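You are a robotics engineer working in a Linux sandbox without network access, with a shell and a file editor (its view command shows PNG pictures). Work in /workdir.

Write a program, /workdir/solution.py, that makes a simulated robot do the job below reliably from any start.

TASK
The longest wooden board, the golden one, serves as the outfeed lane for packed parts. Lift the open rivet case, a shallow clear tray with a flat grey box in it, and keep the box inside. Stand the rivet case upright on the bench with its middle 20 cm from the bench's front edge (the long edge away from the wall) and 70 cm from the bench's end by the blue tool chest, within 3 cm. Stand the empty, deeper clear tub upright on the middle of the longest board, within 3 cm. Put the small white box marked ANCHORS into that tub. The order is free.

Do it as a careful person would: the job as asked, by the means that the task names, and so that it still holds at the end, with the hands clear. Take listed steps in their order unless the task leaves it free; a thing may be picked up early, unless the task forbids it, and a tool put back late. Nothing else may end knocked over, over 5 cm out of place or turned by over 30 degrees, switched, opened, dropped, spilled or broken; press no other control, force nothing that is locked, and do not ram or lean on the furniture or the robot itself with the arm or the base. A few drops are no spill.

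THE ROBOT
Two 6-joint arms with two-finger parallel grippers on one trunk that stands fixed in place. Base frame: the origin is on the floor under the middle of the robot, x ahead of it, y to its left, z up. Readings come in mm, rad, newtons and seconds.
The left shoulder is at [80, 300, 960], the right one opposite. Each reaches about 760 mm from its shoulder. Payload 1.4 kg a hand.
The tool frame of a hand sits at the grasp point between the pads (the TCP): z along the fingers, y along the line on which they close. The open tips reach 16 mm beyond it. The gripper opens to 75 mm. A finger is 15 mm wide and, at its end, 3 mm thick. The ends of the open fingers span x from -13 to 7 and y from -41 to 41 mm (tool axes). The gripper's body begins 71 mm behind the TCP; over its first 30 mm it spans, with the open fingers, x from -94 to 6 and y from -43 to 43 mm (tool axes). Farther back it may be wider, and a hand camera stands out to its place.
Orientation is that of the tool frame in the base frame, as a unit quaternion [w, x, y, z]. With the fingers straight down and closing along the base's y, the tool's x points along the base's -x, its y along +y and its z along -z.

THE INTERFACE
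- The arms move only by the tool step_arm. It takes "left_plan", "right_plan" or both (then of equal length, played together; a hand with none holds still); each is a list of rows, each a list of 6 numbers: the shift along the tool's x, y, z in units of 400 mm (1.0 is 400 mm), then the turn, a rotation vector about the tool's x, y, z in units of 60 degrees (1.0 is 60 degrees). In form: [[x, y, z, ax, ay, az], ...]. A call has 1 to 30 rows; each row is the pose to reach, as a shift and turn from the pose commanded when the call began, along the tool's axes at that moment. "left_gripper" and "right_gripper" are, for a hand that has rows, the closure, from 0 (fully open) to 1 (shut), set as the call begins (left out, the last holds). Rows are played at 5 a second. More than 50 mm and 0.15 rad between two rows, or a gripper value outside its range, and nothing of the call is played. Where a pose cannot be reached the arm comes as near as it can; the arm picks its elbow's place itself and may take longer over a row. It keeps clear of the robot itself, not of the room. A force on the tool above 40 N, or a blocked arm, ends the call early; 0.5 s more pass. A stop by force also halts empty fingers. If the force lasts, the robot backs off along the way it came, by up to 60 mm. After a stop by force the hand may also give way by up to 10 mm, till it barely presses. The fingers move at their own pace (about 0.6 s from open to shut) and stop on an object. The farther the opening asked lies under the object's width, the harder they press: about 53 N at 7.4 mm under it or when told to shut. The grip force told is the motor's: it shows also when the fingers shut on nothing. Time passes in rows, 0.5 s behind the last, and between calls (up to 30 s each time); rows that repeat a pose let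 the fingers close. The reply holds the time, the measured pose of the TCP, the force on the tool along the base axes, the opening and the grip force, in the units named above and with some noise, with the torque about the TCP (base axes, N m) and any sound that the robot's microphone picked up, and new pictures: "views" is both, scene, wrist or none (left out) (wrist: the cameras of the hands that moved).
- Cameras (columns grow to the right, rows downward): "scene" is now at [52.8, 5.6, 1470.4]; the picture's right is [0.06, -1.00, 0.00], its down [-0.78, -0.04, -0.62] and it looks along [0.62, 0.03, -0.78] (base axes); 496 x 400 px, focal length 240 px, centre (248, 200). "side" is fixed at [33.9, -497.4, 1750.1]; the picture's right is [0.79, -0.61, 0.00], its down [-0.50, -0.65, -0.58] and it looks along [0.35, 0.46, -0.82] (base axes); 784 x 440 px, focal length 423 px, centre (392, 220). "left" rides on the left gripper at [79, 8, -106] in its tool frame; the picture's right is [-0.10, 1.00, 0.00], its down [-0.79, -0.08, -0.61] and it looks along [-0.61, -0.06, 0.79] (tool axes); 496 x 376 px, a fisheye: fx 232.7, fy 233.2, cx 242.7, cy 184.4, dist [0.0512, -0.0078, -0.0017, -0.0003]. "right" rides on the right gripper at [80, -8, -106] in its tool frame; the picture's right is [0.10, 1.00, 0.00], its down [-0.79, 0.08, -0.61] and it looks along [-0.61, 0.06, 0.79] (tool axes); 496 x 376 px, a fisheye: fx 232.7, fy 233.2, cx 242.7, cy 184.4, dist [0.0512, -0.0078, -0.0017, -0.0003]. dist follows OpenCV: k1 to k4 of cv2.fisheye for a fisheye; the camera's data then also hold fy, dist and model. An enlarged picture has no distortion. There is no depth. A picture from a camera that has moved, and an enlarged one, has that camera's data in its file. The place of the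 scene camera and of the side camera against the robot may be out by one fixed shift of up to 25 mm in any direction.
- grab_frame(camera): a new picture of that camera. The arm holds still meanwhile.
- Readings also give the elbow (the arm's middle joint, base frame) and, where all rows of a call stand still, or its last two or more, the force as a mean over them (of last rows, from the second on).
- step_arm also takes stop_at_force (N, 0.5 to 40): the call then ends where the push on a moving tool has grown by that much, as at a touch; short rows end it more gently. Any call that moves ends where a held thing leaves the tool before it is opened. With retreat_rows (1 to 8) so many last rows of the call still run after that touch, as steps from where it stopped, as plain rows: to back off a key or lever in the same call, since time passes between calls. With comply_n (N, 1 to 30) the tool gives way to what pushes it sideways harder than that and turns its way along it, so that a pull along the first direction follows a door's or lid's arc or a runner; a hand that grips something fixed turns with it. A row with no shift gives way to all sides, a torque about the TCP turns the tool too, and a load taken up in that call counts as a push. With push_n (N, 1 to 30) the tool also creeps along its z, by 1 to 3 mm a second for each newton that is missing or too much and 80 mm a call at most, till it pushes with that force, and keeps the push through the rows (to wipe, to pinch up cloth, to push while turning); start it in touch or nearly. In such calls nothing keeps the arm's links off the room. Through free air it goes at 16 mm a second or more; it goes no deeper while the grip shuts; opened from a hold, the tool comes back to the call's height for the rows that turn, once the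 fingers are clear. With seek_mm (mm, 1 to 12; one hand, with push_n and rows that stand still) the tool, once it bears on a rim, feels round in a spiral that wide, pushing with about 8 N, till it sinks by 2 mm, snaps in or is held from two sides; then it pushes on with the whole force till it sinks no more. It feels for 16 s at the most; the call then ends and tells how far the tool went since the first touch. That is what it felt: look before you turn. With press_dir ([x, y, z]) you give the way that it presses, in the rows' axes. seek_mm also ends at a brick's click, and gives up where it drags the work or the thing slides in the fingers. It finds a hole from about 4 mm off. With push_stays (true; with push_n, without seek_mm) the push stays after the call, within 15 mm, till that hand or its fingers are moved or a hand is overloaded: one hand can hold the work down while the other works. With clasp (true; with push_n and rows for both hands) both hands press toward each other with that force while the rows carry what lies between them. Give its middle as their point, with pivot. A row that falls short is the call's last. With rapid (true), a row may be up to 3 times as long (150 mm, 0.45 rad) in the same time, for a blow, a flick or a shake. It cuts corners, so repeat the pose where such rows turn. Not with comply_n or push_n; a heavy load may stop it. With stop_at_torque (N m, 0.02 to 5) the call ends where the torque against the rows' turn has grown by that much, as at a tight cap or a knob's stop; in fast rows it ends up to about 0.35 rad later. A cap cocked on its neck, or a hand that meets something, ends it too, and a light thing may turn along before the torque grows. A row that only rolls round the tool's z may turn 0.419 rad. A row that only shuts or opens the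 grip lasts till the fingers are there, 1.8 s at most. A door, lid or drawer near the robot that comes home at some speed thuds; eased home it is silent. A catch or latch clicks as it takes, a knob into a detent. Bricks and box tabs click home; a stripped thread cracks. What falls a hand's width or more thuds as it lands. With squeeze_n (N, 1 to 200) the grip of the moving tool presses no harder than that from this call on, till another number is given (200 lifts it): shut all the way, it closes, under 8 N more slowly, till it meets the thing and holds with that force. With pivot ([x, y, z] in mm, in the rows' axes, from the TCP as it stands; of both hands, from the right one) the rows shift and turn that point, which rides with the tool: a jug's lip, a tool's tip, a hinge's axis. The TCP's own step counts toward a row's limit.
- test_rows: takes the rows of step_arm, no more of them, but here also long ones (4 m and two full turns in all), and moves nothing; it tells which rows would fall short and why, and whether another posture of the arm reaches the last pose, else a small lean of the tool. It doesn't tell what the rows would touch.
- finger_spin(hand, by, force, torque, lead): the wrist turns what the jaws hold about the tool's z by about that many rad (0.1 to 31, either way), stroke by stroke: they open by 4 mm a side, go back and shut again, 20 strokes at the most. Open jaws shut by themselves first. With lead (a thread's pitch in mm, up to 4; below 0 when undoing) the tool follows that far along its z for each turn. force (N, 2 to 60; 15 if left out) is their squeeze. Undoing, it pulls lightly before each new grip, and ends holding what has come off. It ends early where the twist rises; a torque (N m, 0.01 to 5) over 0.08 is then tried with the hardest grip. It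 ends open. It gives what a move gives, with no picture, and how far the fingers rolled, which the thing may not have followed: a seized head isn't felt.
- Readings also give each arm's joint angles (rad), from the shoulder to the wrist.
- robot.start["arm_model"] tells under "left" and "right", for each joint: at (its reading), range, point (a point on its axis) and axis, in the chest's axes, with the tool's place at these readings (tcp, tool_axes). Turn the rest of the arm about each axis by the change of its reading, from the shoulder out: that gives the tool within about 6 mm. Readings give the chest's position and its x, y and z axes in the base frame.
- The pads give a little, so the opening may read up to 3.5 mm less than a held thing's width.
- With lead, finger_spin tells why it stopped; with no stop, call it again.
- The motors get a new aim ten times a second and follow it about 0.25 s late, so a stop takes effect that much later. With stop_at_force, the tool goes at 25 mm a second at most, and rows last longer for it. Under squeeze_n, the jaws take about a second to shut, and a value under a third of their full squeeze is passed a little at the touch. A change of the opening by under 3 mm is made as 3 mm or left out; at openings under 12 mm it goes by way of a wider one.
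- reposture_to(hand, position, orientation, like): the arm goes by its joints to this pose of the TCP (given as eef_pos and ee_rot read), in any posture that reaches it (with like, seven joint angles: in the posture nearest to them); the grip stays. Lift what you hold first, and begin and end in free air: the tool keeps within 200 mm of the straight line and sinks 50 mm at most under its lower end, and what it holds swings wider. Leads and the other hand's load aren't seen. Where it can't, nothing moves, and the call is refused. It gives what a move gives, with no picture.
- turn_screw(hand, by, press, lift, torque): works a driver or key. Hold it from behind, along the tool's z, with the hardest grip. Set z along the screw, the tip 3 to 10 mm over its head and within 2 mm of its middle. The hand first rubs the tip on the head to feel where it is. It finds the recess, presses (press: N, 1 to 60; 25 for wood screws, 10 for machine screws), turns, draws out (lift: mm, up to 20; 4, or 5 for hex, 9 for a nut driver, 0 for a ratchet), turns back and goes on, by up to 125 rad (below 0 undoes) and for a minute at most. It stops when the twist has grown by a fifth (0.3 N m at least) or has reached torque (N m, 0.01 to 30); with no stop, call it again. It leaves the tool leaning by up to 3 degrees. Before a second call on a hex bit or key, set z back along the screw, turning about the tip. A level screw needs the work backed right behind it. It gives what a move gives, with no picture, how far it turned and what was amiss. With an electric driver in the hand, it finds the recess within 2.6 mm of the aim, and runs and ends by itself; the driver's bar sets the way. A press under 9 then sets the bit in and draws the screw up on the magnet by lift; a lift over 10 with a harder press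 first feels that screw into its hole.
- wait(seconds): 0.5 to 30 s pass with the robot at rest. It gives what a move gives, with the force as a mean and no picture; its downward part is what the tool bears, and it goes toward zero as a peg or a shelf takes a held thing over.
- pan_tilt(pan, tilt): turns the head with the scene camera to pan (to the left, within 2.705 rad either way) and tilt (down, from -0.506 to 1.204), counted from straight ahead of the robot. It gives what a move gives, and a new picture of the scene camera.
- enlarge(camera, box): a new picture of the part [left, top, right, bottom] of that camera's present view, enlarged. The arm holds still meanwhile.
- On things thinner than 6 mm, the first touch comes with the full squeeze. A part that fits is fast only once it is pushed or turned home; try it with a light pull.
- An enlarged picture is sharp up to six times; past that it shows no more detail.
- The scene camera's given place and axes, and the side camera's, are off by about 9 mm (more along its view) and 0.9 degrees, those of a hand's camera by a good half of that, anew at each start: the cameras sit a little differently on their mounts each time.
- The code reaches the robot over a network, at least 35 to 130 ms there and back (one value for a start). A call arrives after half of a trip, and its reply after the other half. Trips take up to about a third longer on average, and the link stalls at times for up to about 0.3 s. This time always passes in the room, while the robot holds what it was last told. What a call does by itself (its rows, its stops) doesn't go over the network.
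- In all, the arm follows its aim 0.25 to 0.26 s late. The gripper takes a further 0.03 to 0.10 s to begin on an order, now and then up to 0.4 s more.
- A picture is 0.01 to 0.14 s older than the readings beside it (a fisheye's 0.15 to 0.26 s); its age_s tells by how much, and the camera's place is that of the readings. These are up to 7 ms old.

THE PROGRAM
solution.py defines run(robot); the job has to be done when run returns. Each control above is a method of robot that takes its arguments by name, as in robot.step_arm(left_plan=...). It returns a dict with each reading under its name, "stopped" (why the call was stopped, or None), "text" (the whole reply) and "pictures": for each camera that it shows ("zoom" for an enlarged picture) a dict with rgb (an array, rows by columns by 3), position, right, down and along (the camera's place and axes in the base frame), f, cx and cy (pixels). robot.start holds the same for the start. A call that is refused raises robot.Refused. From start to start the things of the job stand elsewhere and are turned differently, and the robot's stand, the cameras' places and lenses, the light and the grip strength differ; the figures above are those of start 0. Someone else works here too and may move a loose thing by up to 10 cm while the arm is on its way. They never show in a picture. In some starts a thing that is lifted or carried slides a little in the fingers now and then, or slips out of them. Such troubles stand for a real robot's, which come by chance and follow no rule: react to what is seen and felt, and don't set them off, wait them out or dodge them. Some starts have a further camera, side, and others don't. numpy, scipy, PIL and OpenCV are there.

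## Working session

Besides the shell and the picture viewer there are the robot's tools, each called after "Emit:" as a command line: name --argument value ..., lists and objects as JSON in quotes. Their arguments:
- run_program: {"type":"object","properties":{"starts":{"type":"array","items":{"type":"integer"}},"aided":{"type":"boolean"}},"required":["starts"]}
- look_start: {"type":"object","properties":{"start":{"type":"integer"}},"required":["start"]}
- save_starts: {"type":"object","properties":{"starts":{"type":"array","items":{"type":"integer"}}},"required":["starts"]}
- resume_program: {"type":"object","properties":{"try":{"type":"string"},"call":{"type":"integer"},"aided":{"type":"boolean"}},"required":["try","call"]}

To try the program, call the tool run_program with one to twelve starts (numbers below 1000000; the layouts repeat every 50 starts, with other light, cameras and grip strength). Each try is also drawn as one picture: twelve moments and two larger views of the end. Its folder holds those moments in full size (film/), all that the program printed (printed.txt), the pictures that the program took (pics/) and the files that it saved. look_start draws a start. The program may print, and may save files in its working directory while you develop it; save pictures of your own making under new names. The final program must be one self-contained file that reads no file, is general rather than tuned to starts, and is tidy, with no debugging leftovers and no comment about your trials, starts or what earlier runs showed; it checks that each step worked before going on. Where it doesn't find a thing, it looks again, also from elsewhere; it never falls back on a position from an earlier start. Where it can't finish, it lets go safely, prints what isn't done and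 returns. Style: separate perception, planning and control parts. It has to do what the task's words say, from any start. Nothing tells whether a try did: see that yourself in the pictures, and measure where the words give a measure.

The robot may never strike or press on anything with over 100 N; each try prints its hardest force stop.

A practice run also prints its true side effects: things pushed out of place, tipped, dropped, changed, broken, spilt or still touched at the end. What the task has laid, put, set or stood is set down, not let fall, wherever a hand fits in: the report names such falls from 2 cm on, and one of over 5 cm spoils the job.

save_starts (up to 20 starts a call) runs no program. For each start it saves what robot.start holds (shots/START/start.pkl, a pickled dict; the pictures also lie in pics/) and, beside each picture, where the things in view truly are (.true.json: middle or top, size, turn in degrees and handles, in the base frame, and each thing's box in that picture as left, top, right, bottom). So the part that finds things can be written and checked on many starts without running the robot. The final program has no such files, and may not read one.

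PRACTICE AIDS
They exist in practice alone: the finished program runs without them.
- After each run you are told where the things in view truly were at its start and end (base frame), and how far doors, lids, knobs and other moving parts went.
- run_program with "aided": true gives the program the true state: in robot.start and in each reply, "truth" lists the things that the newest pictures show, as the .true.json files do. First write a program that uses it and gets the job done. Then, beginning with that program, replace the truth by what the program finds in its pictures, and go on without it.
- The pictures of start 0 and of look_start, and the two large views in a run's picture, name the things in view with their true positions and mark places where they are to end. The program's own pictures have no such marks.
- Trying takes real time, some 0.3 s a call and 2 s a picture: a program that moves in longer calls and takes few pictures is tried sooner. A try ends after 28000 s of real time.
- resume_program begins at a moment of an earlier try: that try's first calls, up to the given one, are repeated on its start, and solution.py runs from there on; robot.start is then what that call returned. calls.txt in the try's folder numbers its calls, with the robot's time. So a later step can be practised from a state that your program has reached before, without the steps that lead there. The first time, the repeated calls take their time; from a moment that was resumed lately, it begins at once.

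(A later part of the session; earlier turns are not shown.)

```bash
cd /workdir && cut -c1-220 runs/026_start116/trace.txt | sed -n 1,330p
```

```text
   5   spot 0.9 0.52 0.61 944.81
   5   spot 0.95 0.5 0.48 964.1
   5   spot 1.0 0.55 0.57 945.0
   5   spot 1.05 0.56 0.64 946.94
   5   spot 1.1 0.53 0.64 948.26
   9   level 0.47 [ 2.37 -1.35  0.  ] [ 747.57 -278.61  922.94]
  19   spot 0.9 0.56 0.67 947.0
  19   spot 0.95 0.52 0.5 944.37
  19   spot 1.0 0.55 0.5 944.32
  19   spot 1.05 0.55 0.66 949.84
  19   spot 1.1 0.52 0.66 950.41
  19   board 0.48 [0.29 0.09 0.   0.   0.   0.  ]
  19   thing tub 52 0.85 0.08 0.0
  19   thing rivet case 25 0.77 0.44 7.35
  19   rim 0.22 True
  19   rim 0.19 True
  19   rim 0.18 True
  19   thing box of anchors 40 0.73 0.54 3.97
  19   content box of rivets 0.33 0.53
  19   lid 0.69 [ 2.26  2.    0.    0.   -0.    0.  ]
  24   mount 3.3 [ 2.24  0.5  -0.3   0.45  0.44 -0.83]
  26   mount 3.72 [ 2.15  0.52 -0.28  0.71  0.42 -1.22]
  27   locate 0 0
  27   locate -12 0
  27   locate 12 0
  27   locate -24 0
  27   locate 24 379
  27   look [35.64 -7.51 12.78  1.13 -5.14 -0.38]
  31   mount 1.41 [-0.38 -1.41 -0.55  0.08 -0.15  0.58]
  33   mount 1.87 [-0.29 -1.48 -0.61 -0.14 -0.14  0.98]
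  34   locate 0 344
  34   look [10.54 -7.84  0.45 -0.69 -3.45 -4.06]
  35   >>> box l t35 w56 c30.6 [542.0, 111.0]
  38   left? board 0.29
  38   >>> While moving the box of anchors: the board has been moved.
  39   leaned -0.02
  39   leaned -0.06
  51   spot 0.9 0.55 0.49 945.18
  51   spot 0.95 0.52 0.64 945.1
  51   spot 1.0 0.55 0.64 945.34
  51   spot 1.05 0.54 0.64 947.34
  51   spot 1.1 0.53 0.92 938.04
  51   board 0.47 [-0.54  0.01  0.    0.    0.   -0.  ]
  51   thing tub 52 0.83 0.08 0.0
  51   thing rivet case 25 0.78 0.44 7.47
  51   rim 0.18 True
  51   rim 0.17 True
  51   thing box of anchors 40 0.73 0.54 3.88
  51   content box of rivets 0.33 0.53
  51   lid 0.64 [ 2.25  2.11  0.    0.   -0.    0.  ]
  51   >>> box l t47 w56 c31.2 [542.0, 111.0]
  54   left? board 0.32
  55   locate 0 179
  55   look [-3.28  7.89  4.    1.82  3.26  0.73]
  55   sight 0.86 0.89 [1.72 7.07 3.13 0.2  2.66 0.4 ]
  57   left? board 0.32
  58   locate 0 116
  58   look [ 2.96  0.86 -2.75 -0.31  0.05  0.06]
  58   sight 0.77 0.69 [-0.24  2.77  0.   -0.    0.    0.07]
  59   settled [ 0.34  1.15 -2.55]
  60   lower 3 [-0.78 -0.56  1.1 ]
  61   grip 55.4 [-0.32  0.22  0.74]
  62   locate 0 82
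  62   look [-0.37 -0.65 -1.55 -0.06  0.03 -0.15]
  62   outline [0.71 0.61] [0.63 0.66] [0.15 0.73]
  62   in hand [-0.22 -0.19 -0.41  0.1  -0.73 -0.23]
  67   locate 0 92
  67   look [-1.03 -1.12 -0.39  0.19  0.17 -0.22]
  67   print 0.99 0.0 0
  67   in hand [ 0.  0.  0. -0. -0.  0.]
  68   left? board 0.32
  70   locate 0 93
  70   look [-1.13  0.72 -2.32  0.3  -0.23  0.25]
  70   print 0.88 0.0 0
  70   in hand [-0.  0. -0.  0.  0.  0.]
  71   left? board 0.32
  73   locate 0 116
  73   look [-2.57 -1.53  0.26 -0.55  0.26 -1.42]
  73   print 0.77 0.0 0
  73   in hand [-0.  0. -0.  0.  0.  0.]
  74   left? board 0.34
  76   locate 0 115
  76   look [ 0.86 -0.42 -1.14  0.02 -0.06  0.03]
  76   print 0.71 0.0 0
  76   in hand [-0. -0. -0.  0.  0.  0.]
  77   left? board 0.3
  80   lower -2 [ 1.33 -0.58  5.53]
  94   spot 0.9 0.54 0.52 946.71
  94   spot 0.95 0.51 0.51 945.43
  94   spot 1.0 0.55 0.62 946.27
  94   spot 1.05 0.55 0.64 955.63
  94   spot 1.1 0.53 0.83 938.8
  94   board 0.46 [ 0.22 -0.02  0.    0.    0.   -0.  ]
  94   thing tub 52 0.89 0.08 0.0
  94   thing rivet case 25 0.74 0.44 7.3
  94   rim 0.2 True
  94   rim 0.18 True
  94   rim 0.17 True
  94   thing box of anchors 40 0.83 0.54 8.07
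  94   content box of rivets 0.33 0.53
  94   lid 0.65 [ 2.26  2.11  0.   -0.   -0.    0.  ]
  94   >>> tub r t30 w4 c24.1 [525.0, -289.0]
  98   locate 0 172
  98   look [ 7.7  -7.7   3.75 -1.86 -0.03  0.39]
  98   sight 0.98 0.88 [0.28 0.6  0.   0.   0.   0.59]
 101   locate 0 142
 101   look [ 0.7  -0.18 -0.07 -0.38  0.5  -0.33]
 101   sight 0.97 0.82 [ 0.13  0.38  0.    0.    0.   -0.19]
 101   settled [-0.82  0.56 -2.88]
 102   lower 3 [-1.65 -0.93  1.05]
 103   grip 2.1 [-1.33 -0.94  0.88]
 104   locate 0 100
 104   look [-1.01  1.67 -0.52 -0.13  0.39  0.18]
 104   outline [0.99 0.72] [0.99 0.72] [0.2  0.69]
 104   in hand [ 0.67 -0.02  1.42 -0.35 -1.85 -0.04]
 106   locate 0 125
 106   look [ 0.04  0.42  0.22  0.05 -0.13 -0.05]
 106   outline [0.98 0.72] [0.98 0.72] [0.98 0.72]
 106   in hand [ 0.27  0.3  -0.42 -0.59 -0.08 -0.09]
 109   locate 0 120
 109   look [ 0.3  -0.86 -0.15  0.28 -0.14  0.14]
 109   outline [1.   0.79] [1.   0.79] [1.   0.79]
 109   in hand [ 0.21 -0.15 -0.31  0.06  0.22  0.04]
 110   left? board 0.13
 112   locate 0 59
 112   look [-0.    0.31 -0.16  0.22 -0.69  0.1 ]
 112   outline [0.99 0.84] [1.   0.84] [1.   0.84]
 112   in hand [-0.33 -0.03  0.12  0.11  0.1  -0.03]
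 113   left? board 0.33
 116   lower -2 [ 0.43 -1.09  1.98]
 130   spot 0.9 0.49 0.5 936.22
 130   spot 0.95 0.47 0.42 944.85
 130   spot 1.0 0.5 0.52 940.52
 130   spot 1.05 0.51 0.81 937.84
 130   spot 1.1 0.54 0.81 937.85
 130   board 0.37 [0.1 0.  0.  0.  0.  0. ]
 130   thing tub 52 0.85 -0.02 0.0
 130   thing rivet case 25 0.77 0.33 7.36
 130   thing box of anchors 40 0.79 0.54 8.22
 130   content box of rivets 0.33 0.5
 130   lid 0.66 [ 1.83  2.09  0.    0.    0.   -0.  ]
 130   >>> riv r t52 w70 c13.6 [571.0, -11.0]
 134   locate 0 90
 134   look [-0.23 -0.19 -0.11 -1.01 -0.18 -1.01]
 134   sight 1.0 0.67 [-19.18   3.65  15.65  -3.16   3.26  -3.5 ]
 137   locate 0 49
 137   look [ 1.81 -0.72 -0.16 -0.05 -0.07 -0.32]
 137   sight 0.93 0.7 [-0.33 -0.31  0.   -0.   -0.   -0.25]
 138   settled [ 1.62 -0.08 -3.05]
 139   lower 3 [-1.37 -1.1   1.7 ]
 140   grip 69.0 [-1.31 -0.8   2.08]
 141   locate 0 46
 141   look [ 0.19 -0.38 -0.64  0.52  0.17  0.55]
 141   outline [1.   0.47] [0.97 0.46] [0.   0.57]
 141   in hand [-0.72 -0.37  0.39  0.04  0.41 -0.44]
 144   locate 0 31
 144   look [-0.91  2.34 -0.19 -0.03 -0.46  0.29]
 144   outline [1.   0.44] [0.97 0.46] [0.   0.58]
 144   in hand [ 0.37 -0.25 -0.3  -0.1  -0.31  0.2 ]
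 147   locate 0 52
 147   look [ 1.33 -1.9   0.54 -0.67  0.39 -0.97]
 147   outline [1.   0.45] [1.   0.46] [0.   0.61]
 147   in hand [ 1.26  0.78 -0.25 -0.01 -0.25  0.19]
 150   locate 0 130
 150   look [-0.92 -0.87 -1.07  0.27  0.84  0.45]
 150   outline [1.   0.46] [1.   0.46] [0.   0.63]
 150   in hand [-0.62  0.29  0.77  0.11  0.18 -0.25]
 151   left? board 0.09
 153   locate 0 132
 153   look [-1.96  0.88  0.25  0.41  0.57  1.01]
 153   outline [1.   0.46] [1.   0.47] [0.3  0.64]
 153   in hand [-1.12 -0.41 -0.09 -0.   -0.3  -0.08]
 154   left? board 0.35
 155   lower 3 [ 6.41  2.07 19.89]
 169   spot 0.9 0.49 0.87 937.48
 169   spot 0.95 0.51 0.87 937.44
 169   spot 1.0 0.62 0.87 937.59
 169   spot 1.05 0.71 0.85 938.11
 169   spot 1.1 0.71 0.85 938.35
 169   board 0.24 [-66.05  87.61   0.     0.     0.     1.65]
 169   thing tub 52 0.84 -0.02 0.0
 169   thing rivet case 25 0.83 0.14 14.69
 169   thing box of anchors 40 0.81 0.57 8.57
 169   content box of rivets 0.33 0.17
 169   lid 0.73 [-0.13  7.42  0.   -0.   -0.   -0.  ]
 169   >>> riv l t50 w70 c5.2 [672.0, 109.0]
 172   left? board 0.32
 173   locate 0 175
 173   look [-3.46 -1.29  0.78  0.4  -0.47 -0.16]
 173   sight 0.99 1.0 [-6.24  0.18  2.08 -0.51  1.3  -0.1 ]
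 175   left? board 0.32
 176   locate 0 118
 176   look [ 2.47 -3.93  1.18 -0.17  0.31  0.2 ]
 176   sight 0.94 0.8 [ 0.71  0.25 -1.6  -0.02  0.7   0.44]
 179   settled [ 0.48  0.34 -1.65]
 181   lower 0 [-0.54  0.56  0.54]
 182   >>> While moving the rivet case: stopped in row 3 (left hand): the held thing left the tool.
 196   spot 0.9 0.48 0.81 934.38
 196   spot 0.95 0.49 0.81 934.53
 196   spot 1.0 0.58 0.81 934.68
 196   spot 1.05 0.66 0.81 934.92
 196   spot 1.1 0.69 0.81 935.01
 196   board 0.37 [-65.02  43.18   0.     0.     0.     1.65]
 196   thing tub 52 0.83 0.02 0.0
 196   thing rivet case 25 0.82 0.2 3.33
 196   thing box of anchors 40 0.79 0.55 7.99
 196   content box of rivets 0.33 0.23
 196   lid 0.77 [-12.01   2.81   0.    -0.    -0.    -0.03]
 196   >>> riv l t51 w70 c6.4 [672.0, 109.0]
 199   left? board 0.11
 200   locate 0 157
 200   look [-0.11  1.92  1.66  0.29 -0.27  0.09]
 200   sight 0.85 1.0 [-0.97 -0.1   0.    0.   -0.   -0.43]
 202   left? board 0.21
 203   locate 0 93
 203   look [ 0.56 -1.92  0.5  -0.16  0.03 -0.31]
 203   sight 0.88 0.84 [-0.71  0.08  0.    0.    0.    0.18]
 205   settled [0.94 0.48 2.06]
 206   lower 3 [-0.34  0.19  2.04]
 207   grip 69.2 [-0.3   0.39  1.94]
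 208   locate 0 52
 208   look [ 0.78  0.05 -1.52 -0.18  0.71  0.13]
 208   outline [1.   0.57] [0.98 0.58] [0.   0.71]
 208   in hand [-1.15  0.66 -2.25  0.11  3.02 -1.11]
 211   locate 0 113
 211   look [ 0.08  0.6   0.03  0.2  -0.28 -0.  ]
 211   outline [1.   0.53] [1.   0.53] [0.   0.69]
 211   in hand [ 0.75  0.14 -0.61 -0.03  0.15  0.14]
 212   left? board 0.25
 214   locate 0 188
 214   look [-1.12  2.94  3.71  0.59  0.31  0.38]
 214   outline [0.9  0.42] [0.9  0.42] [0.   0.59]
 214   in hand [-0.57 -0.26  0.38  0.04 -0.07 -0.19]
 215   left? board 0.25
 217   locate 0 233
 217   look [ 6.57  5.09 -1.36 -0.47 -0.43  0.34]
 217   outline [0.65 0.44] [0.8  0.42] [0.   0.53]
 217   in hand [-3.3   8.42 -2.3   0.02  0.56 -8.39]
 218   left? board 0.25
 222   lower -2 [4.26 0.59 9.41]
 237   spot 0.9 0.48 0.81 933.38
 237   spot 0.95 0.48 0.81 933.58
 237   spot 1.0 0.57 0.81 933.74
 237   spot 1.05 0.66 0.81 934.14
 237   spot 1.1 0.69 0.81 934.24
 237   board 0.38 [-64.89  43.17   0.     0.     0.     1.65]
 237   thing tub 52 0.77 0.02 0.0
 237   thing rivet case 25 0.74 0.22 3.32
 237   rim 0.21 True
 237   thing box of anchors 40 0.8 0.53 0.0
 237   content box of rivets 0.33 0.25
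 237   lid 0.53 [-6.46  4.03  0.    0.    0.   -0.02]
 237   >>> riv l t48 w70 c3.7 [672.0, 109.0]
 240   left? board 0.26
 241   locate 0 116
 241   look [-3.5   2.67  2.45 -0.    0.85 -0.15]
 241   sight 0.6 0.93 [1.14 0.44 0.   0.   0.   0.41]
 243   left? board 0.25
 244   locate 0 82
 244   look [ 5.26 -0.29 -3.85  0.32 -0.6   0.56]
 244   sight 0.7 0.8 [-1.95  3.28  0.    0.   -0.    0.76]
 252   settled [-0.65 -1.47  0.49]
 254   lower 0 [ 0.43 -1.77  1.25]
 255   grip 69.0 [ 1.29 -2.02  1.2 ]
 256   locate 0 47
 256   look [-0.07  0.36 -0.7  -0.45  0.28 -0.01]
 256   outline [0.89 0.45] [0.89 0.44] [0.   0.52]
 256   in hand [ 0.05  0.16  0.5   0.09  0.24 -0.15]
 258   locate 0 164
 258   look [-1.26 -2.54  2.36  0.08 -0.29 -0.12]
 258   outline [0.93 0.54] [0.93 0.54] [0.   0.61]
 258   in hand [-0.58  0.08  0.26  0.07 -0.17 -0.34]
 259   left? board 0.25
 261   locate 0 191
 261   look [ 0.    1.62 -0.72 -0.12 -0.3  -0.15]
 261   outline [0.95 0.48] [0.9  0.51] [0.   0.61]
 261   in hand [-7.71  7.78  4.69 -0.01 -0.98  0.07]
 262   left? board 0.26
 264   lower 3 [ 7.49  0.16 13.62]
 278   spot 0.9 0.48 0.81 935.63
 278   spot 0.95 0.49 0.81 935.53
 278   spot 1.0 0.58 0.81 935.67
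 278   spot 1.05 0.68 0.81 935.89
 278   spot 1.1 0.69 0.81 936.0
 278   board 0.33 [-63.65  45.36   0.     0.     0.     1.68]
 278   thing tub 52 0.78 0.02 0.0
 278   thing rivet case 25 0.71 0.24 3.82
 278   thing box of anchors 40 0.82 0.54 7.89
 278   content box of rivets 0.33 0.26
 278   lid 0.83 [-6.14  4.16  0.    0.   -0.   -0.02]
 278   >>> riv l t48 w70 c6.6 [672.0, 109.0]
 281   left? board 0.25
 282   locate 0 121
 282   look [-3.29 -0.38  2.1   0.04  0.55 -0.36]
 282   sight 0.7 0.86 [-5.33  2.76  1.41  0.32  2.32  0.97]
 284   left? board 0.26
 285   locate 0 100
 285   look [ 5.03 -1.61 -2.8   0.01 -0.63  0.15]
 285   sight 0.62 0.66 [-2.09  3.    0.   -0.    0.    1.58]
 293   settled [-1.22  0.34 -3.49]
 295   lower 0 [-0.55  0.66  0.59]
 296   grip 69.2 [-0.43  0.7   0.55]
 297   locate 0 63
 297   look [-0.31 -1.04 -0.79 -0.3   0.31 -0.03]
 297   outline [0.79 0.3 ] [0.78 0.31] [0.   0.37]
 297   in hand [ 0.01 -0.63 -0.75 -0.06 -0.64  0.05]
 303   locate 0 87
 303   look [ 0.07  0.56 -0.5   0.22  0.02  0.13]
 303   outline [0.63 0.54] [0.61 0.55] [0.   0.49]
 303   in hand [ 0.03 -0.02  0.09  0.04 -0.25 -0.05]
 304   left? board 0.26
 306   locate 0 69
 306   look [-2.51 -0.86  0.55  0.31  0.37 -0.12]
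 306   outline [0.88 0.32] [0.88 0.35] [0.   0.59]
 306   in hand [ 0.04 -0.08  0.05 -0.   -0.18  0.02]
 307   left? board 0.26
 310   lower -2 [ 2.96 -0.34  6.46]
 324   spot 0.9 0.48 0.77 936.05
 324   spot 0.95 0.48 0.77 936.17
 324   spot 1.0 0.57 0.77 936.27
 324   spot 1.05 0.66 0.77 936.41
 324   spot 1.1 0.68 0.77 936.51
 324   board 0.29 [-63.78  45.64   0.     0.     0.     1.67]
 324   thing rivet case 25 0.78 0.16 0.0
 324   thing tub 52 0.74 0.01 0.0
 324   thing box of anchors 40 0.66 0.54 7.53
 324   content box of rivets -0.04 0.18
 340   content box of rivets -0.04 0.18
 340   thing box of rivets 16 0.69 -0.05 13.96
 340   >>> tub r t42 w4 c21.1 [569.0, -51.0]
```

View /workdir/runs/026_start116/film.png

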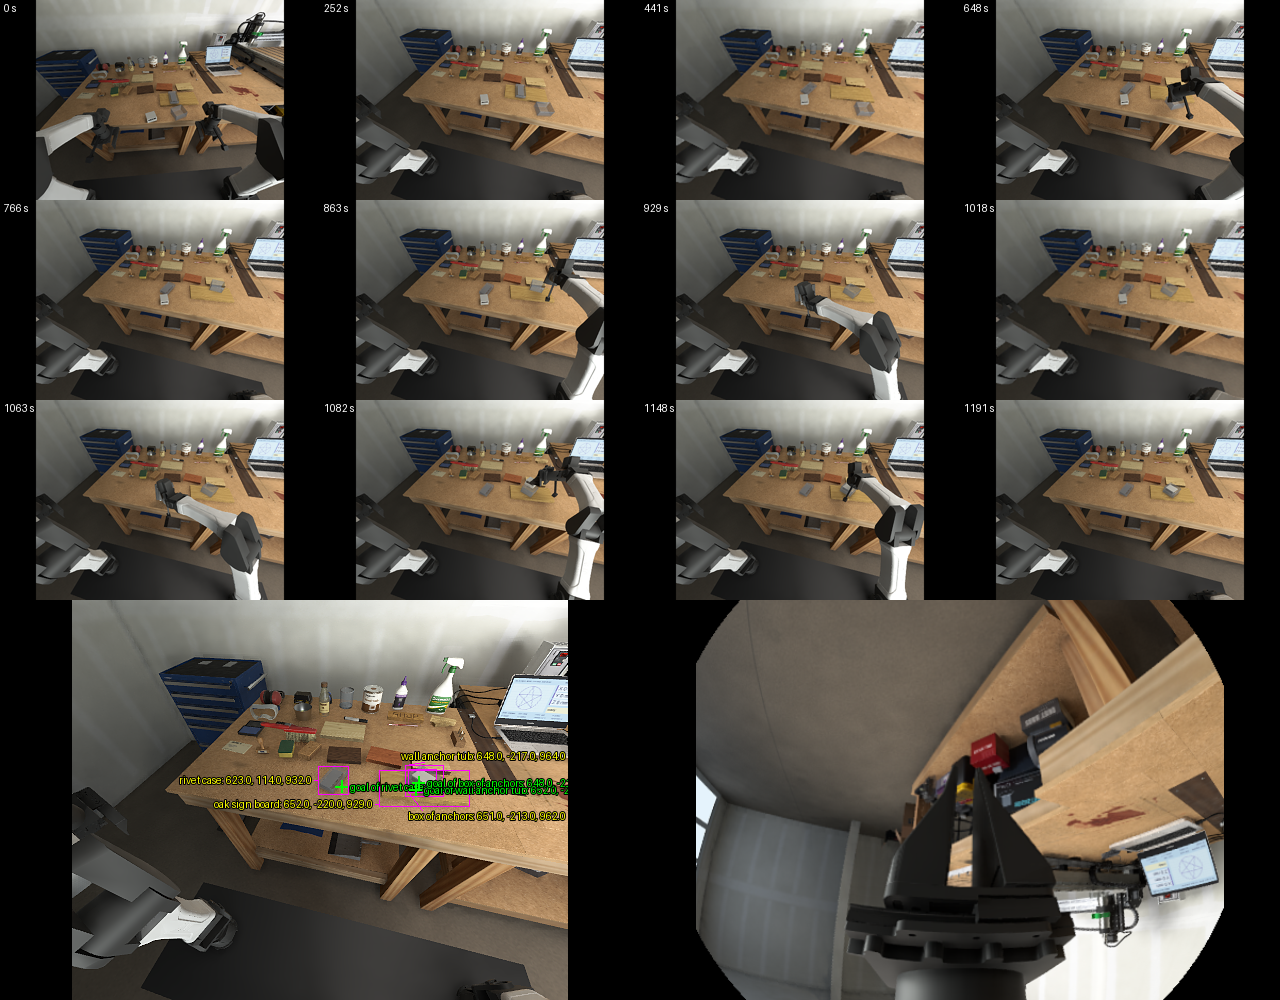

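```bash
cd /workdir && cat src/c_gbench.py src/c_fit.py && cat src/d_things.py
```

```text
def first_drop(chart, image, slopes, half, least):
    """Going along a chart's x: the first line across which it drops, as a point on it and its slope, or None."""
    rows, columns = image.shape
    valid = cv2.erode(chart.valid.astype(np.uint8), np.ones((9, 9), np.uint8)).astype(np.float32)
    kernel = np.r_[np.ones(half), 0, -np.ones(half)] / half
    drops = []
    for slope in slopes:
        shear = np.array([[1, slope, -slope * (rows - 1) / 2], [0, 1, 0]])
        seen, values = (cv2.warpAffine(layer, shear, (columns, rows), flags=cv2.INTER_LINEAR | cv2.WARP_INVERSE_MAP)
                        for layer in (valid, image))
        profile = np.ma.median(np.ma.array(values, mask=seen < 0.99), 0).filled(0)
        drops.append(np.nan_to_num(np.correlate(np.where(seen.mean(0) > 0.3, profile, np.nan), kernel, "valid")))
    drops = np.array(drops)
    if drops.max() < least:
        return None
    first = int(np.argmax(drops.max(0) >= least))
    near = drops[:, first:first + 2 * half]
    index, column = np.unravel_index(near.argmax(), near.shape)
    return chart.points[rows // 2, first + column + half], slopes[index]


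def find_front_edge(view, board):
    """A frame on the bench's front edge (x toward the wall): there the speckled top gives way to a smooth face."""
    chart = Chart(view, flat_pose(*board[:3, 3], np.pi), (BOARD.width / 2, -450), (450, 300), 1.0)
    light = chart.draw(Tones.of(view, 0.5).light)
    grain = np.abs(cv2.GaussianBlur(light, (0, 0), 0.7, sigmaY=1) - cv2.GaussianBlur(light, (0, 0), 0.7, sigmaY=3))
    line = first_drop(chart, np.log(cv2.blur(grain, (1, 15)) + 1e-3), np.radians(np.arange(-6, 6.1, 0.25)), 8, 0.55)
    return line and flat_pose(*line[0], -np.arctan(line[1]))


def find_bench_end(view, front):
    """The point where the front edge meets the end by the blue tool chest, and the way along the edge to it."""
    blue = blur(Tones.of(view, 0.5).blue, 4)
    count, _, stats, middles = cv2.connectedComponentsWithStats((blue > max(blue.max() - 0.25, 0.1)).astype(np.uint8))
    if count < 2 or stats[1:, cv2.CC_STAT_AREA].max() < 800:
        return None
    side = np.sign(view.rays(middles[1 + stats[1:, cv2.CC_STAT_AREA].argmax()]) @ front[:3, 1])
    chart = Chart(view, front @ flat_pose(180, 0, 0, side * np.pi / 2), (200, -150), (1600, 150), 2.0)
    warmth = chart.draw(view.rgb[..., 0].astype(np.float32) - view.rgb[..., 2])
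    usual = np.maximum(cv2.dilate(blur(warmth, 3), np.ones((1, 41), np.uint8)), 10)
    line = first_drop(chart, warmth / usual, [0.0], 6, 0.35)
    return line and (apply(front, apply(inverse(front), line[0]) * [0, 1, 0]), side * front[:3, 1])


@dataclass
class Bench:
    """The bench top and the golden board on it.

    front: a frame on the front edge, x toward the wall; corner: its end by the chest; outward: the way there."""
    front: np.ndarray
    corner: np.ndarray
    outward: np.ndarray
    board: Thing

    @property
    def z(self):
        return self.front[2, 3]

    def depth(self, points):
        """How far behind the front edge the points lie."""
        return apply(inverse(self.front), points)[..., 0]

    def spot(self, from_front, from_end):
        return self.corner + from_front * self.front[:3, 0] - from_end * self.outward

    @property
    def strip(self):
        """The depth of the working strip, which ends behind the board."""
        return self.depth(self.board.vertices).max() + 10

    def level(self, points):
        """The height of the wood under the points."""
        return self.z + BOARD.height * self.board.spans(points)


@dataclass
class Tones:
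    """Colour ratios that hardly change with shade: wood is low in blue, white and clear things are not."""
    blue: np.ndarray
    green: np.ndarray
    light: np.ndarray

    @staticmethod
    def of(view, sigma=0.8):
        log = np.log(blur(view.rgb.astype(np.float32), sigma) + 6)
        return Tones(log[..., 2] - log[..., 1], log[..., 1] - log[..., 0], log[..., 1])


def silhouette(view, shape, pose, spacing):
    """Points on the shape's outline as the view sees it (in the shape's frame), and their outward normals."""
    vertices = shape.vertices()
    pixels = view.project(apply(pose, vertices))
    hull = cv2.convexHull(pixels.astype(np.float32), clockwise=False, returnPoints=False).ravel()
    points, normals = [np.zeros((0, 3))], [np.zeros((0, 2))]
    for i, j in zip(hull, np.roll(hull, -1)):
        along = pixels[j] - pixels[i]
        count = min(int(norm(along) / spacing), 80)
        if count and norm(vertices[j] - vertices[i]) > 2 * shape.radius:
            share = (np.arange(count)[:, None] + 1.0) / (count + 1)
            points.append(vertices[i] + share * (vertices[j] - vertices[i]))
            normals.append(np.tile([along[1], -along[0]], (count, 1)) / norm(along))
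    return np.vstack(points), np.vstack(normals)


def cross_sections(image, pixels, normals, offsets, smear=(-1.5, 0.0, 1.5)):
    """The image along each normal, averaged a little sideways."""
    tangents = normals[:, ::-1] * [1, -1]
    return np.mean([sample(image, (pixels + side * tangents)[:, None] + offsets[:, None] * normals[:, None])
                    for side in smear], 0)


def find_steps(field, valid, pixels, normals, reach, least):
    """How far out along each normal the field drops, and whether it does so clearly."""
    offsets = np.arange(-reach - 3, reach + 3.01, 0.5)
    profile = cross_sections(field, pixels, normals, offsets)
    seen = cross_sections(valid.astype(np.float32), pixels, normals, offsets) > 0.99
    drop = profile[:, :-8] + profile[:, 2:-6] - profile[:, 6:-2] - profile[:, 8:]
    drop = np.where(seen[:, :-8] & seen[:, 8:], drop / 2, 0)
    middle = offsets[4:-4]
    rank = drop * (1 - 0.4 * (middle / reach) ** 2)
    best = np.clip(rank[:, 2:-2].argmax(1) + 2, 2, len(middle) - 3)
    rows = np.arange(len(pixels))
    left, peak, right = drop[rows, best - 2], drop[rows, best], drop[rows, best + 2]
    fine = np.clip(0.5 * (left - right) / np.minimum(left - 2 * peak + right, -1e-6), -1, 1)
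    return middle[best] + fine, peak > least, seen[:, len(offsets) // 2 - 5:len(offsets) // 2 + 6].all(1)


@dataclass
class Fit:
    pose: np.ndarray
    support: float
    seen: float


ON_PLANE = np.array([30, 30, 0, 0, 0, 0.5])


def fit_outline(view, field, shape, pose, freedom, reaches=(10, 6, 3, 3), least=0.3, bloom=1.3):
    """Moves a shape till its outline lies on the field's edges.

    freedom is the doubt in each of the pose's six axes, bloom how far (pixels) all edges may show off their place."""
    free = np.flatnonzero(freedom)
    basis = np.eye(6)[free] * np.asarray(freedom, float)[free, None]
    origin, amounts = pose, np.zeros(len(free) + 1)
    support = share_seen = 0.0
    for reach in reaches:
        points, normals = silhouette(view, shape, pose, 4)
        if len(points) < 12:
            return Fit(pose, 0.0, 0.0)
        pixels = view.project(apply(pose, points))
        offsets, clear, seen = find_steps(field, view.valid, pixels, normals, reach, least)
        clear &= seen
        if clear.sum() < 10:
            return Fit(pose, 0.0, float(seen.mean()))
        edges = (pixels + offsets[:, None] * normals)[clear]

        def misses(values):
            moved = view.project(apply(nudged(origin, values[1:] @ basis), points[clear]))
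            return np.r_[((moved - edges) * normals[clear]).sum(1) + bloom * np.tanh(values[0]), values]

        result = least_squares(misses, amounts, loss="cauchy", f_scale=max(0.6, reach / 5), max_nfev=12)
        amounts, pose = result.x, nudged(origin, result.x[1:] @ basis)
        support = (np.abs(result.fun[:len(edges)]) < 1.5).sum() / max(seen.sum(), len(edges))
        share_seen = seen.mean()
    return Fit(pose, float(support), float(share_seen))


class Chart:
    """A view redrawn on a frame's xy plane: columns run along x, rows along y."""

    def __init__(self, view, frame, low, high, scale):
        xs, ys = np.meshgrid(np.arange(low[0], high[0], scale), np.arange(low[1], high[1], scale))
        self.points = apply(frame, np.dstack([xs, ys, np.zeros_like(xs)]))
        self.pixels = view.project(self.points).astype(np.float32)
        self.valid = self.draw(view.valid.astype(np.float32)) > 0.99

    def draw(self, image):
        return cv2.remap(image, self.pixels, None, cv2.INTER_LINEAR, borderMode=cv2.BORDER_CONSTANT)


def spot_board(view, rough_z):
    """The pose of the long golden board in an overview, its height included, from its colour and size; or None."""
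    tones, cell, eye = Tones.of(view, 0.6), 5, view.pose[:3, 3]
    chart = Chart(view, flat_pose(0, 0, rough_z + BOARD.height / 2, 0), *WITHIN_REACH, cell)
    blue, green = chart.draw(tones.blue), chart.draw(tones.green)
    wood = chart.valid & (blue < -0.12) & (green < -0.02)
    if wood.sum() < 2000:
        return None
    golden = np.clip((np.median(blue[wood]) - blue - 0.03) / 0.09, 0, 1) * (green > np.median(green[wood]) - 0.06)
    golden = (golden * chart.valid).astype(np.float32)

    def match(scale, yaw):
        kernel = np.zeros((2, 91, 91), np.uint8)
        for layer, rim in zip(kernel, (0, 40)):
            size = (np.array([BOARD.length, BOARD.width]) * scale + rim) / cell
            cv2.fillConvexPoly(layer, np.rint(cv2.boxPoints(((45, 45), size, np.degrees(yaw)))).astype(np.int32), 1)
        inside, ring = kernel[0].astype(np.float32), (kernel[1] - kernel[0]).astype(np.float32)
        score = cv2.filter2D(golden, -1, inside / inside.sum() - ring / ring.sum(), borderType=cv2.BORDER_CONSTANT)
        _, value, _, (column, row) = cv2.minMaxLoc(score)
        return value, flat_pose(*(eye + (chart.points[row, column] - eye) / scale - [0, 0, BOARD.height / 2]), yaw)

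    fits = []
    for scale in (0.9, 0.95, 1.0, 1.05, 1.1):
        value, pose = max((match(scale, yaw) for yaw in np.radians(np.arange(0, 180, 6))), key=lambda found: found[0])
        fit = fit_outline(view, -tones.blue, BOARD, pose, [60, 60, 60, 0, 0, 0.3], (6, 4, 3, 2), 0.05, 0)
        TRACE('spot', scale, value, fit.support, fit.pose[2, 3])
        if value > 0.2 and fit.support > 0.45 and abs(fit.pose[2, 3] - rough_z) < 75:
            fits.append(fit)
    return max(fits, key=lambda fit: fit.support).pose if fits else None


def fit_board(view, pose, freedom):
    return fit_outline(view, -Tones.of(view).blue, BOARD, pose, freedom, (16, 10, 5, 3, 3), 0.07, 0)


def level_on_board(view, board):
    """The correction that makes the head camera see the board lie level, and the board's pose after it."""
    fit = fit_board(view, board, [60, 60, 60, 0.06, 0.06, 0.3])
    lean = np.cross(fit.pose[:3, 2], [0, 0, 1])
    eye = view.pose[:3, 3]
    correction = make_pose(turn(lean), eye - turn(lean) @ eye)
    board = correction @ fit.pose
    return correction, replace(fit, pose=flat_pose(*board[:3, 3], yaw_of(board)))


def refind_board(overview, view, last):
    """The board's pose in a sharp view: near where it was last, or else wherever the overview shows it."""
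    fit = fit_board(view, last, ON_PLANE)
    spotted = spot_board(overview, last[2, 3]) if fit.support < 0.7 else None
    if spotted is not None:
        middle = overview.on_plane(overview.project(spotted[:3, 3]), last[2, 3])
        fit = max(fit, fit_board(view, flat_pose(*middle, yaw_of(spotted)), ON_PLANE), key=lambda each: each.support)
    TRACE('board', fit.support, difference(fit.pose, last))
    return fit.pose if fit.support > 0.45 else last


def search_outline(view, field, shape, spots, count=3):
    """The few poses, standing on these spots, at which the field is highest inside the outline and lowest outside."""
    spots = spots[sample(field, view.project(spots + [0, 0, shape.height / 2])) > 0.5]
    if len(spots) == 0:
        return []
    sides = [(axis, sign) for axis in (0, 1) for sign in (1, -1)]
    yaws = np.radians(np.arange(0, 180, 7.5))
    scores = np.zeros((len(yaws), len(spots)))
    for row, (axis, sign) in itertools.product(range(len(yaws)), sides):
        axes = turn([0, 0, yaws[row]]).T
        normal, along = sign * axes[axis], axes[1 - axis]
        middles = spots + normal * shape.half[axis]
        middles[:, 2] += shape.height * ((view.pose[:3, 3] - middles) @ normal < 0)
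        edge = middles[:, None] + np.linspace(-0.85, 0.85, 6)[:, None] * along * shape.half[1 - axis]
        inner, outer = (sample(field, view.project(edge + gap * normal)) for gap in (-5, 5))
        scores[row] += (inner - outer).mean(1) / 4
    poses = []
    for _ in range(count):
        row, column = np.unravel_index(scores.argmax(), scores.shape)
        if scores[row, column] > 0.3:
            poses.append(flat_pose(*spots[column], yaws[row]))
        turned = np.abs(np.sin(yaws - yaws[row])) > 0.35
        scores *= turned[:, None] | (np.linalg.norm(spots - spots[column], axis=1) > 15)
    return poses


def clear_of(view, backdrop, things):
    """The view, cut down to the working strip less these things."""
    valid = backdrop.strip.copy()
    for thing in things:
        valid &= ~cover(view, thing.vertices, 2)
    return replace(view, valid=valid.astype(np.uint8))


def fit_leaning(view, field, shape, upright, axes):
    """The best fit, near an upright pose, of a shape that leans with its lowest corner on that pose's level."""
    def refined(pose, reaches):
        fit = fit_outline(view, field, shape, pose, [30, 30, 0, 0.2, 0.2, 0.5], reaches)
        ray = fit.pose[:3, 3] - view.pose[:3, 3]
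        rise = upright[2, 3] - Thing(shape, fit.pose).vertices[:, 2].min()
        return replace(fit, pose=shifted(fit.pose, ray * rise / ray[2]))

    middle = make_pose(None, (0, 0, shape.height / 2))
    yaws = (0, np.pi / 2) if shape.length < 1.3 * shape.width else (0,)
    fits = [Fit(nudged(upright @ middle @ flat_pose(0, 0, 0, yaw), np.r_[0, 0, 0, lean * axis]) @ inverse(middle), 0, 0)
            for yaw in yaws for axis in axes for lean in (0.28, -0.28)]
    for reaches, kept in (((16, 10), 4), ((8, 5), 2), ((3, 3), 1)):
        fits = sorted((refined(fit.pose, reaches) for fit in fits), key=lambda fit: -fit.support)[:kept]
    return fits[0]


def glow(view, backdrop, points):
    """How much brighter (log) than the bench the patch round these points is."""
    patch = cover(view, points) & (view.valid > 0)
    around = cover(view, points, 90) & backdrop.bare
    if not (patch.any() and around.any()):
        return 0.0
    return np.percentile(backdrop.whiteness[patch], 65) - np.median(backdrop.whiteness[around])


def has_left(view, backdrop, thing):
    """Whether what should be under the thing shows in its place."""
    inside = cover(view, thing.vertices, -2) & backdrop.strip
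    under = blur(backdrop.grey, 1.0) < 0.3
    if thing.shape is BOARD:
        under = cv2.morphologyEx(backdrop.benchlike.astype(np.uint8), cv2.MORPH_OPEN, np.ones((7, 7), np.uint8))
    if inside.sum() > 150 and under[inside].mean() > 0.05: TRACE('left?', thing.shape.name, under[inside].mean())
    return inside.sum() > 150 and under[inside].mean() > 0.15


def find_content(view, backdrop, holder, shape):
    """The opaque box that stands in a clear holder, or None."""
    top = holder.pose @ flat_pose(0, 0, holder.shape.wall + shape.height, 0)
    lid = replace(shape, height=0.1)
    middle = apply(top, lid.vertices() * 0.6)
    patch = cover(view, middle) & backdrop.strip
    if not (patch.any() and backdrop.bare.any()):
        return None
    greyness = np.median(backdrop.tones.blue[patch]) - np.median(backdrop.tones.blue[backdrop.bare])
    TRACE('content', shape.name, greyness, glow(view, backdrop, middle))
    is_there = glow(view, backdrop, middle) > 0.2 if shape is BOX else greyness > 0.22
    if not is_there:
        return None
    fits = [fit_outline(view, backdrop.whiteness, lid, top @ flat_pose(0, 0, 0, yaw), [5, 5, 0, 0, 0, 0.15], least=0.08)
            for yaw in ((0, np.pi / 2) if shape.length < holder.shape.width else (0,))]
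    best = max(fits, key=lambda fit: fit.support)
    TRACE('lid', best.support, difference(best.pose, top))
    return Thing(shape, (best.pose if best.support > 0.4 else top) @ flat_pose(0, 0, -shape.height, 0))


def find_on_rim(view, backdrop, tub):
    """The white box, if it lies on the tub's rim."""
    region = cover(view, tub.vertices) & backdrop.strip
    if not region.any():
        return None
    white = np.clip((backdrop.whiteness - np.percentile(backdrop.whiteness[region], 90) + 0.4) / 0.25, 0, 1)
    spots = apply(tub.pose, lattice((*-TUB.half, TUB.height), (*TUB.half, TUB.height), 4))
    fits = [fit_outline(view, backdrop.whiteness, BOX, pose, ON_PLANE, (8, 4, 2, 2), 0.2, 0.3)
            for pose in search_outline(view, blur(white, 1.5), BOX, spots)]
    for fit in sorted(fits, key=lambda fit: -fit.support):
        box = Thing(BOX, fit.pose)
        TRACE('rim', fit.support, tub.spans(box.middle, 2))
        if fit.support > 0.52 and fit.seen > 0.8 and tub.spans(box.middle, 2) and glow(view, backdrop, box.top) > 0.2:
            return box
    return None


class Finder:
    """Finds the case, the tub and the two boxes in a view: first those that stand clear, then the rest."""

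    def __init__(self, view, bench, known):
        self.view, self.bench, self.things = view, bench, dict(known)
        self.backdrop = Backdrop.of(view, bench, known.values())
        self.spots = Chart(view, bench.front, (8, -900), (bench.strip + 90, 900), 4).points.reshape(-1, 3)
        self.spots[:, 2] = bench.level(self.spots)

    def guess(self, *shapes):
        return [Thing(shape, pose) for shape in shapes if shape.name not in self.things
                for pose in search_outline(self.view, blur(self.backdrop.grey, 1.5), shape, self.spots)]

    def is_new(self, thing):
        return thing.shape.name not in self.things and not any(thing.overlaps(other) for other in self.things.values())

    def upright_fit(self, view, guess):
        fit = fit_outline(view, self.backdrop.grey, guess.shape, guess.pose, ON_PLANE)
        over_board = self.bench.board.spans(apply(fit.pose, skin_points(guess.shape)), -4).any()
        return replace(fit, support=fit.support - 0.25 * (over_board and guess.pose[2, 3] < self.bench.z + 1))

    def any_fit(self, view, guess):
        leaning = fit_leaning(view, self.backdrop.grey, guess.shape, guess.pose, self.bench.board.pose[:3, :2].T)
        return max(self.upright_fit(view, guess), replace(leaning, support=leaning.support - 0.15),
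                   key=lambda fit: fit.support)

    def accept(self, guesses, fitter, least):
        view = clear_of(self.view, self.backdrop, self.things.values()) if self.things else self.view
        fits = [(fitter(view, guess), guess.shape) for guess in guesses if self.is_new(guess)]
        for fit, shape in sorted(fits, key=lambda entry: -entry[0].support):
            thing = Thing(shape, fit.pose)
            if fit.support > least and fit.seen > 0.4 and self.is_new(thing):
                TRACE('thing', shape.name, shape.height, fit.support, glow(self.view, self.backdrop, thing.top), np.degrees(np.arccos(min(fit.pose[2, 2], 1))))
                if glow(self.view, self.backdrop, thing.top) > (0.28 if shape.name == BOX.name else -0.4):
                    self.things[shape.name] = thing

    def look_at(self, holder, shape, find, *details):
        if holder.name in self.things and shape.name not in self.things:
            thing = find(self.view, self.backdrop, self.things[holder.name], *details)
            self.things.update({shape.name: thing} if thing else {})

    def find_all(self):
        """The things by name: the known ones, and the others as far as the view shows them."""
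        holders, boxes = self.guess(CASE, TUB), self.guess(BOX, *BOX_ON_A_SIDE)
        self.accept(holders + boxes, self.upright_fit, 0.8)
        self.accept(holders, self.any_fit, 0.55)
        self.look_at(TUB, BOX, find_on_rim)
        self.accept(boxes, self.any_fit, 0.55)
        self.look_at(TUB, BOX, find_content, BOX)
        self.look_at(CASE, RIVETS, find_content, RIVETS)
        self.accept(self.guess(RIVETS), self.any_fit, 0.55)
        return self.things


def find_in_hand(view, backdrop, thing, others, down):
    """The pose of a held thing by its outline; it may have slid down between the fingers."""
    view = clear_of(view, backdrop, others)
    fits = [fit_outline(view, backdrop.grey, thing.shape, shifted(thing.pose, slide * down),
                        [4, 2, 4, 0.01, 0.06, 0.01], (16, 10, 5, 3, 3)) for slide in (0, 8, 16)]
    TRACE('outline', *[np.array([fit.support, fit.seen]) for fit in fits])
    best = max(fits, key=lambda fit: fit.support + 0.1 * (fit is fits[0]))
    return best.pose if best.support > 0.5 else None


def follow_print(first, view, thing):
    """The pose of a held box, from how far the print on its near face has moved since the first view."""
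    eye = apply(inverse(thing.pose), first.pose[:3, 3])[:2] / thing.shape.half
    axis = int(np.argmax(np.abs(eye)))
    normal = np.eye(3)[axis] * np.sign(eye[axis])
    face = thing.pose @ make_pose(np.array([np.cross([0, 0, 1], normal), [0, 0, 1], normal]).T,
                                  normal * thing.shape.half[axis] + [0, 0, thing.shape.height / 2])
    half, cell = np.array([thing.shape.half[1 - axis], thing.shape.height / 2]) - 3, 0.5
    before, after = (np.clip(Tones.of(each).light - Tones.of(each, 4).light, -0.15, 0.15) for each in (first, view))
    label = Chart(first, face, -half, half, cell).draw(before)
    spare = np.array([3, 26])

    def match(pitch, depth):
        frame = face @ make_pose(turn([pitch, 0, 0]), (0, 0, depth))
        window = Chart(view, frame, -half - spare, half + spare, cell).draw(after)
        _, score, _, corner = cv2.minMaxLoc(cv2.matchTemplate(window, label, cv2.TM_CCOEFF_NORMED))
        return score, pitch, depth, frame @ make_pose(None, (*(np.array(corner) * cell - spare), 0))

    def best_match(pitches, depths):
        return max(itertools.starmap(match, itertools.product(pitches, depths)), key=lambda found: found[0])

    _, lean, reach, _ = best_match(np.arange(-0.3, 0.31, 0.1), np.arange(-18, 19, 3))
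    likeness, _, _, moved = best_match(lean + np.arange(-0.06, 0.061, 0.02), reach + np.arange(-2, 2.1, 0.5))
    TRACE('print', likeness, lean, reach)
    return moved @ inverse(face) @ thing.pose if likeness > 0.6 else None
```

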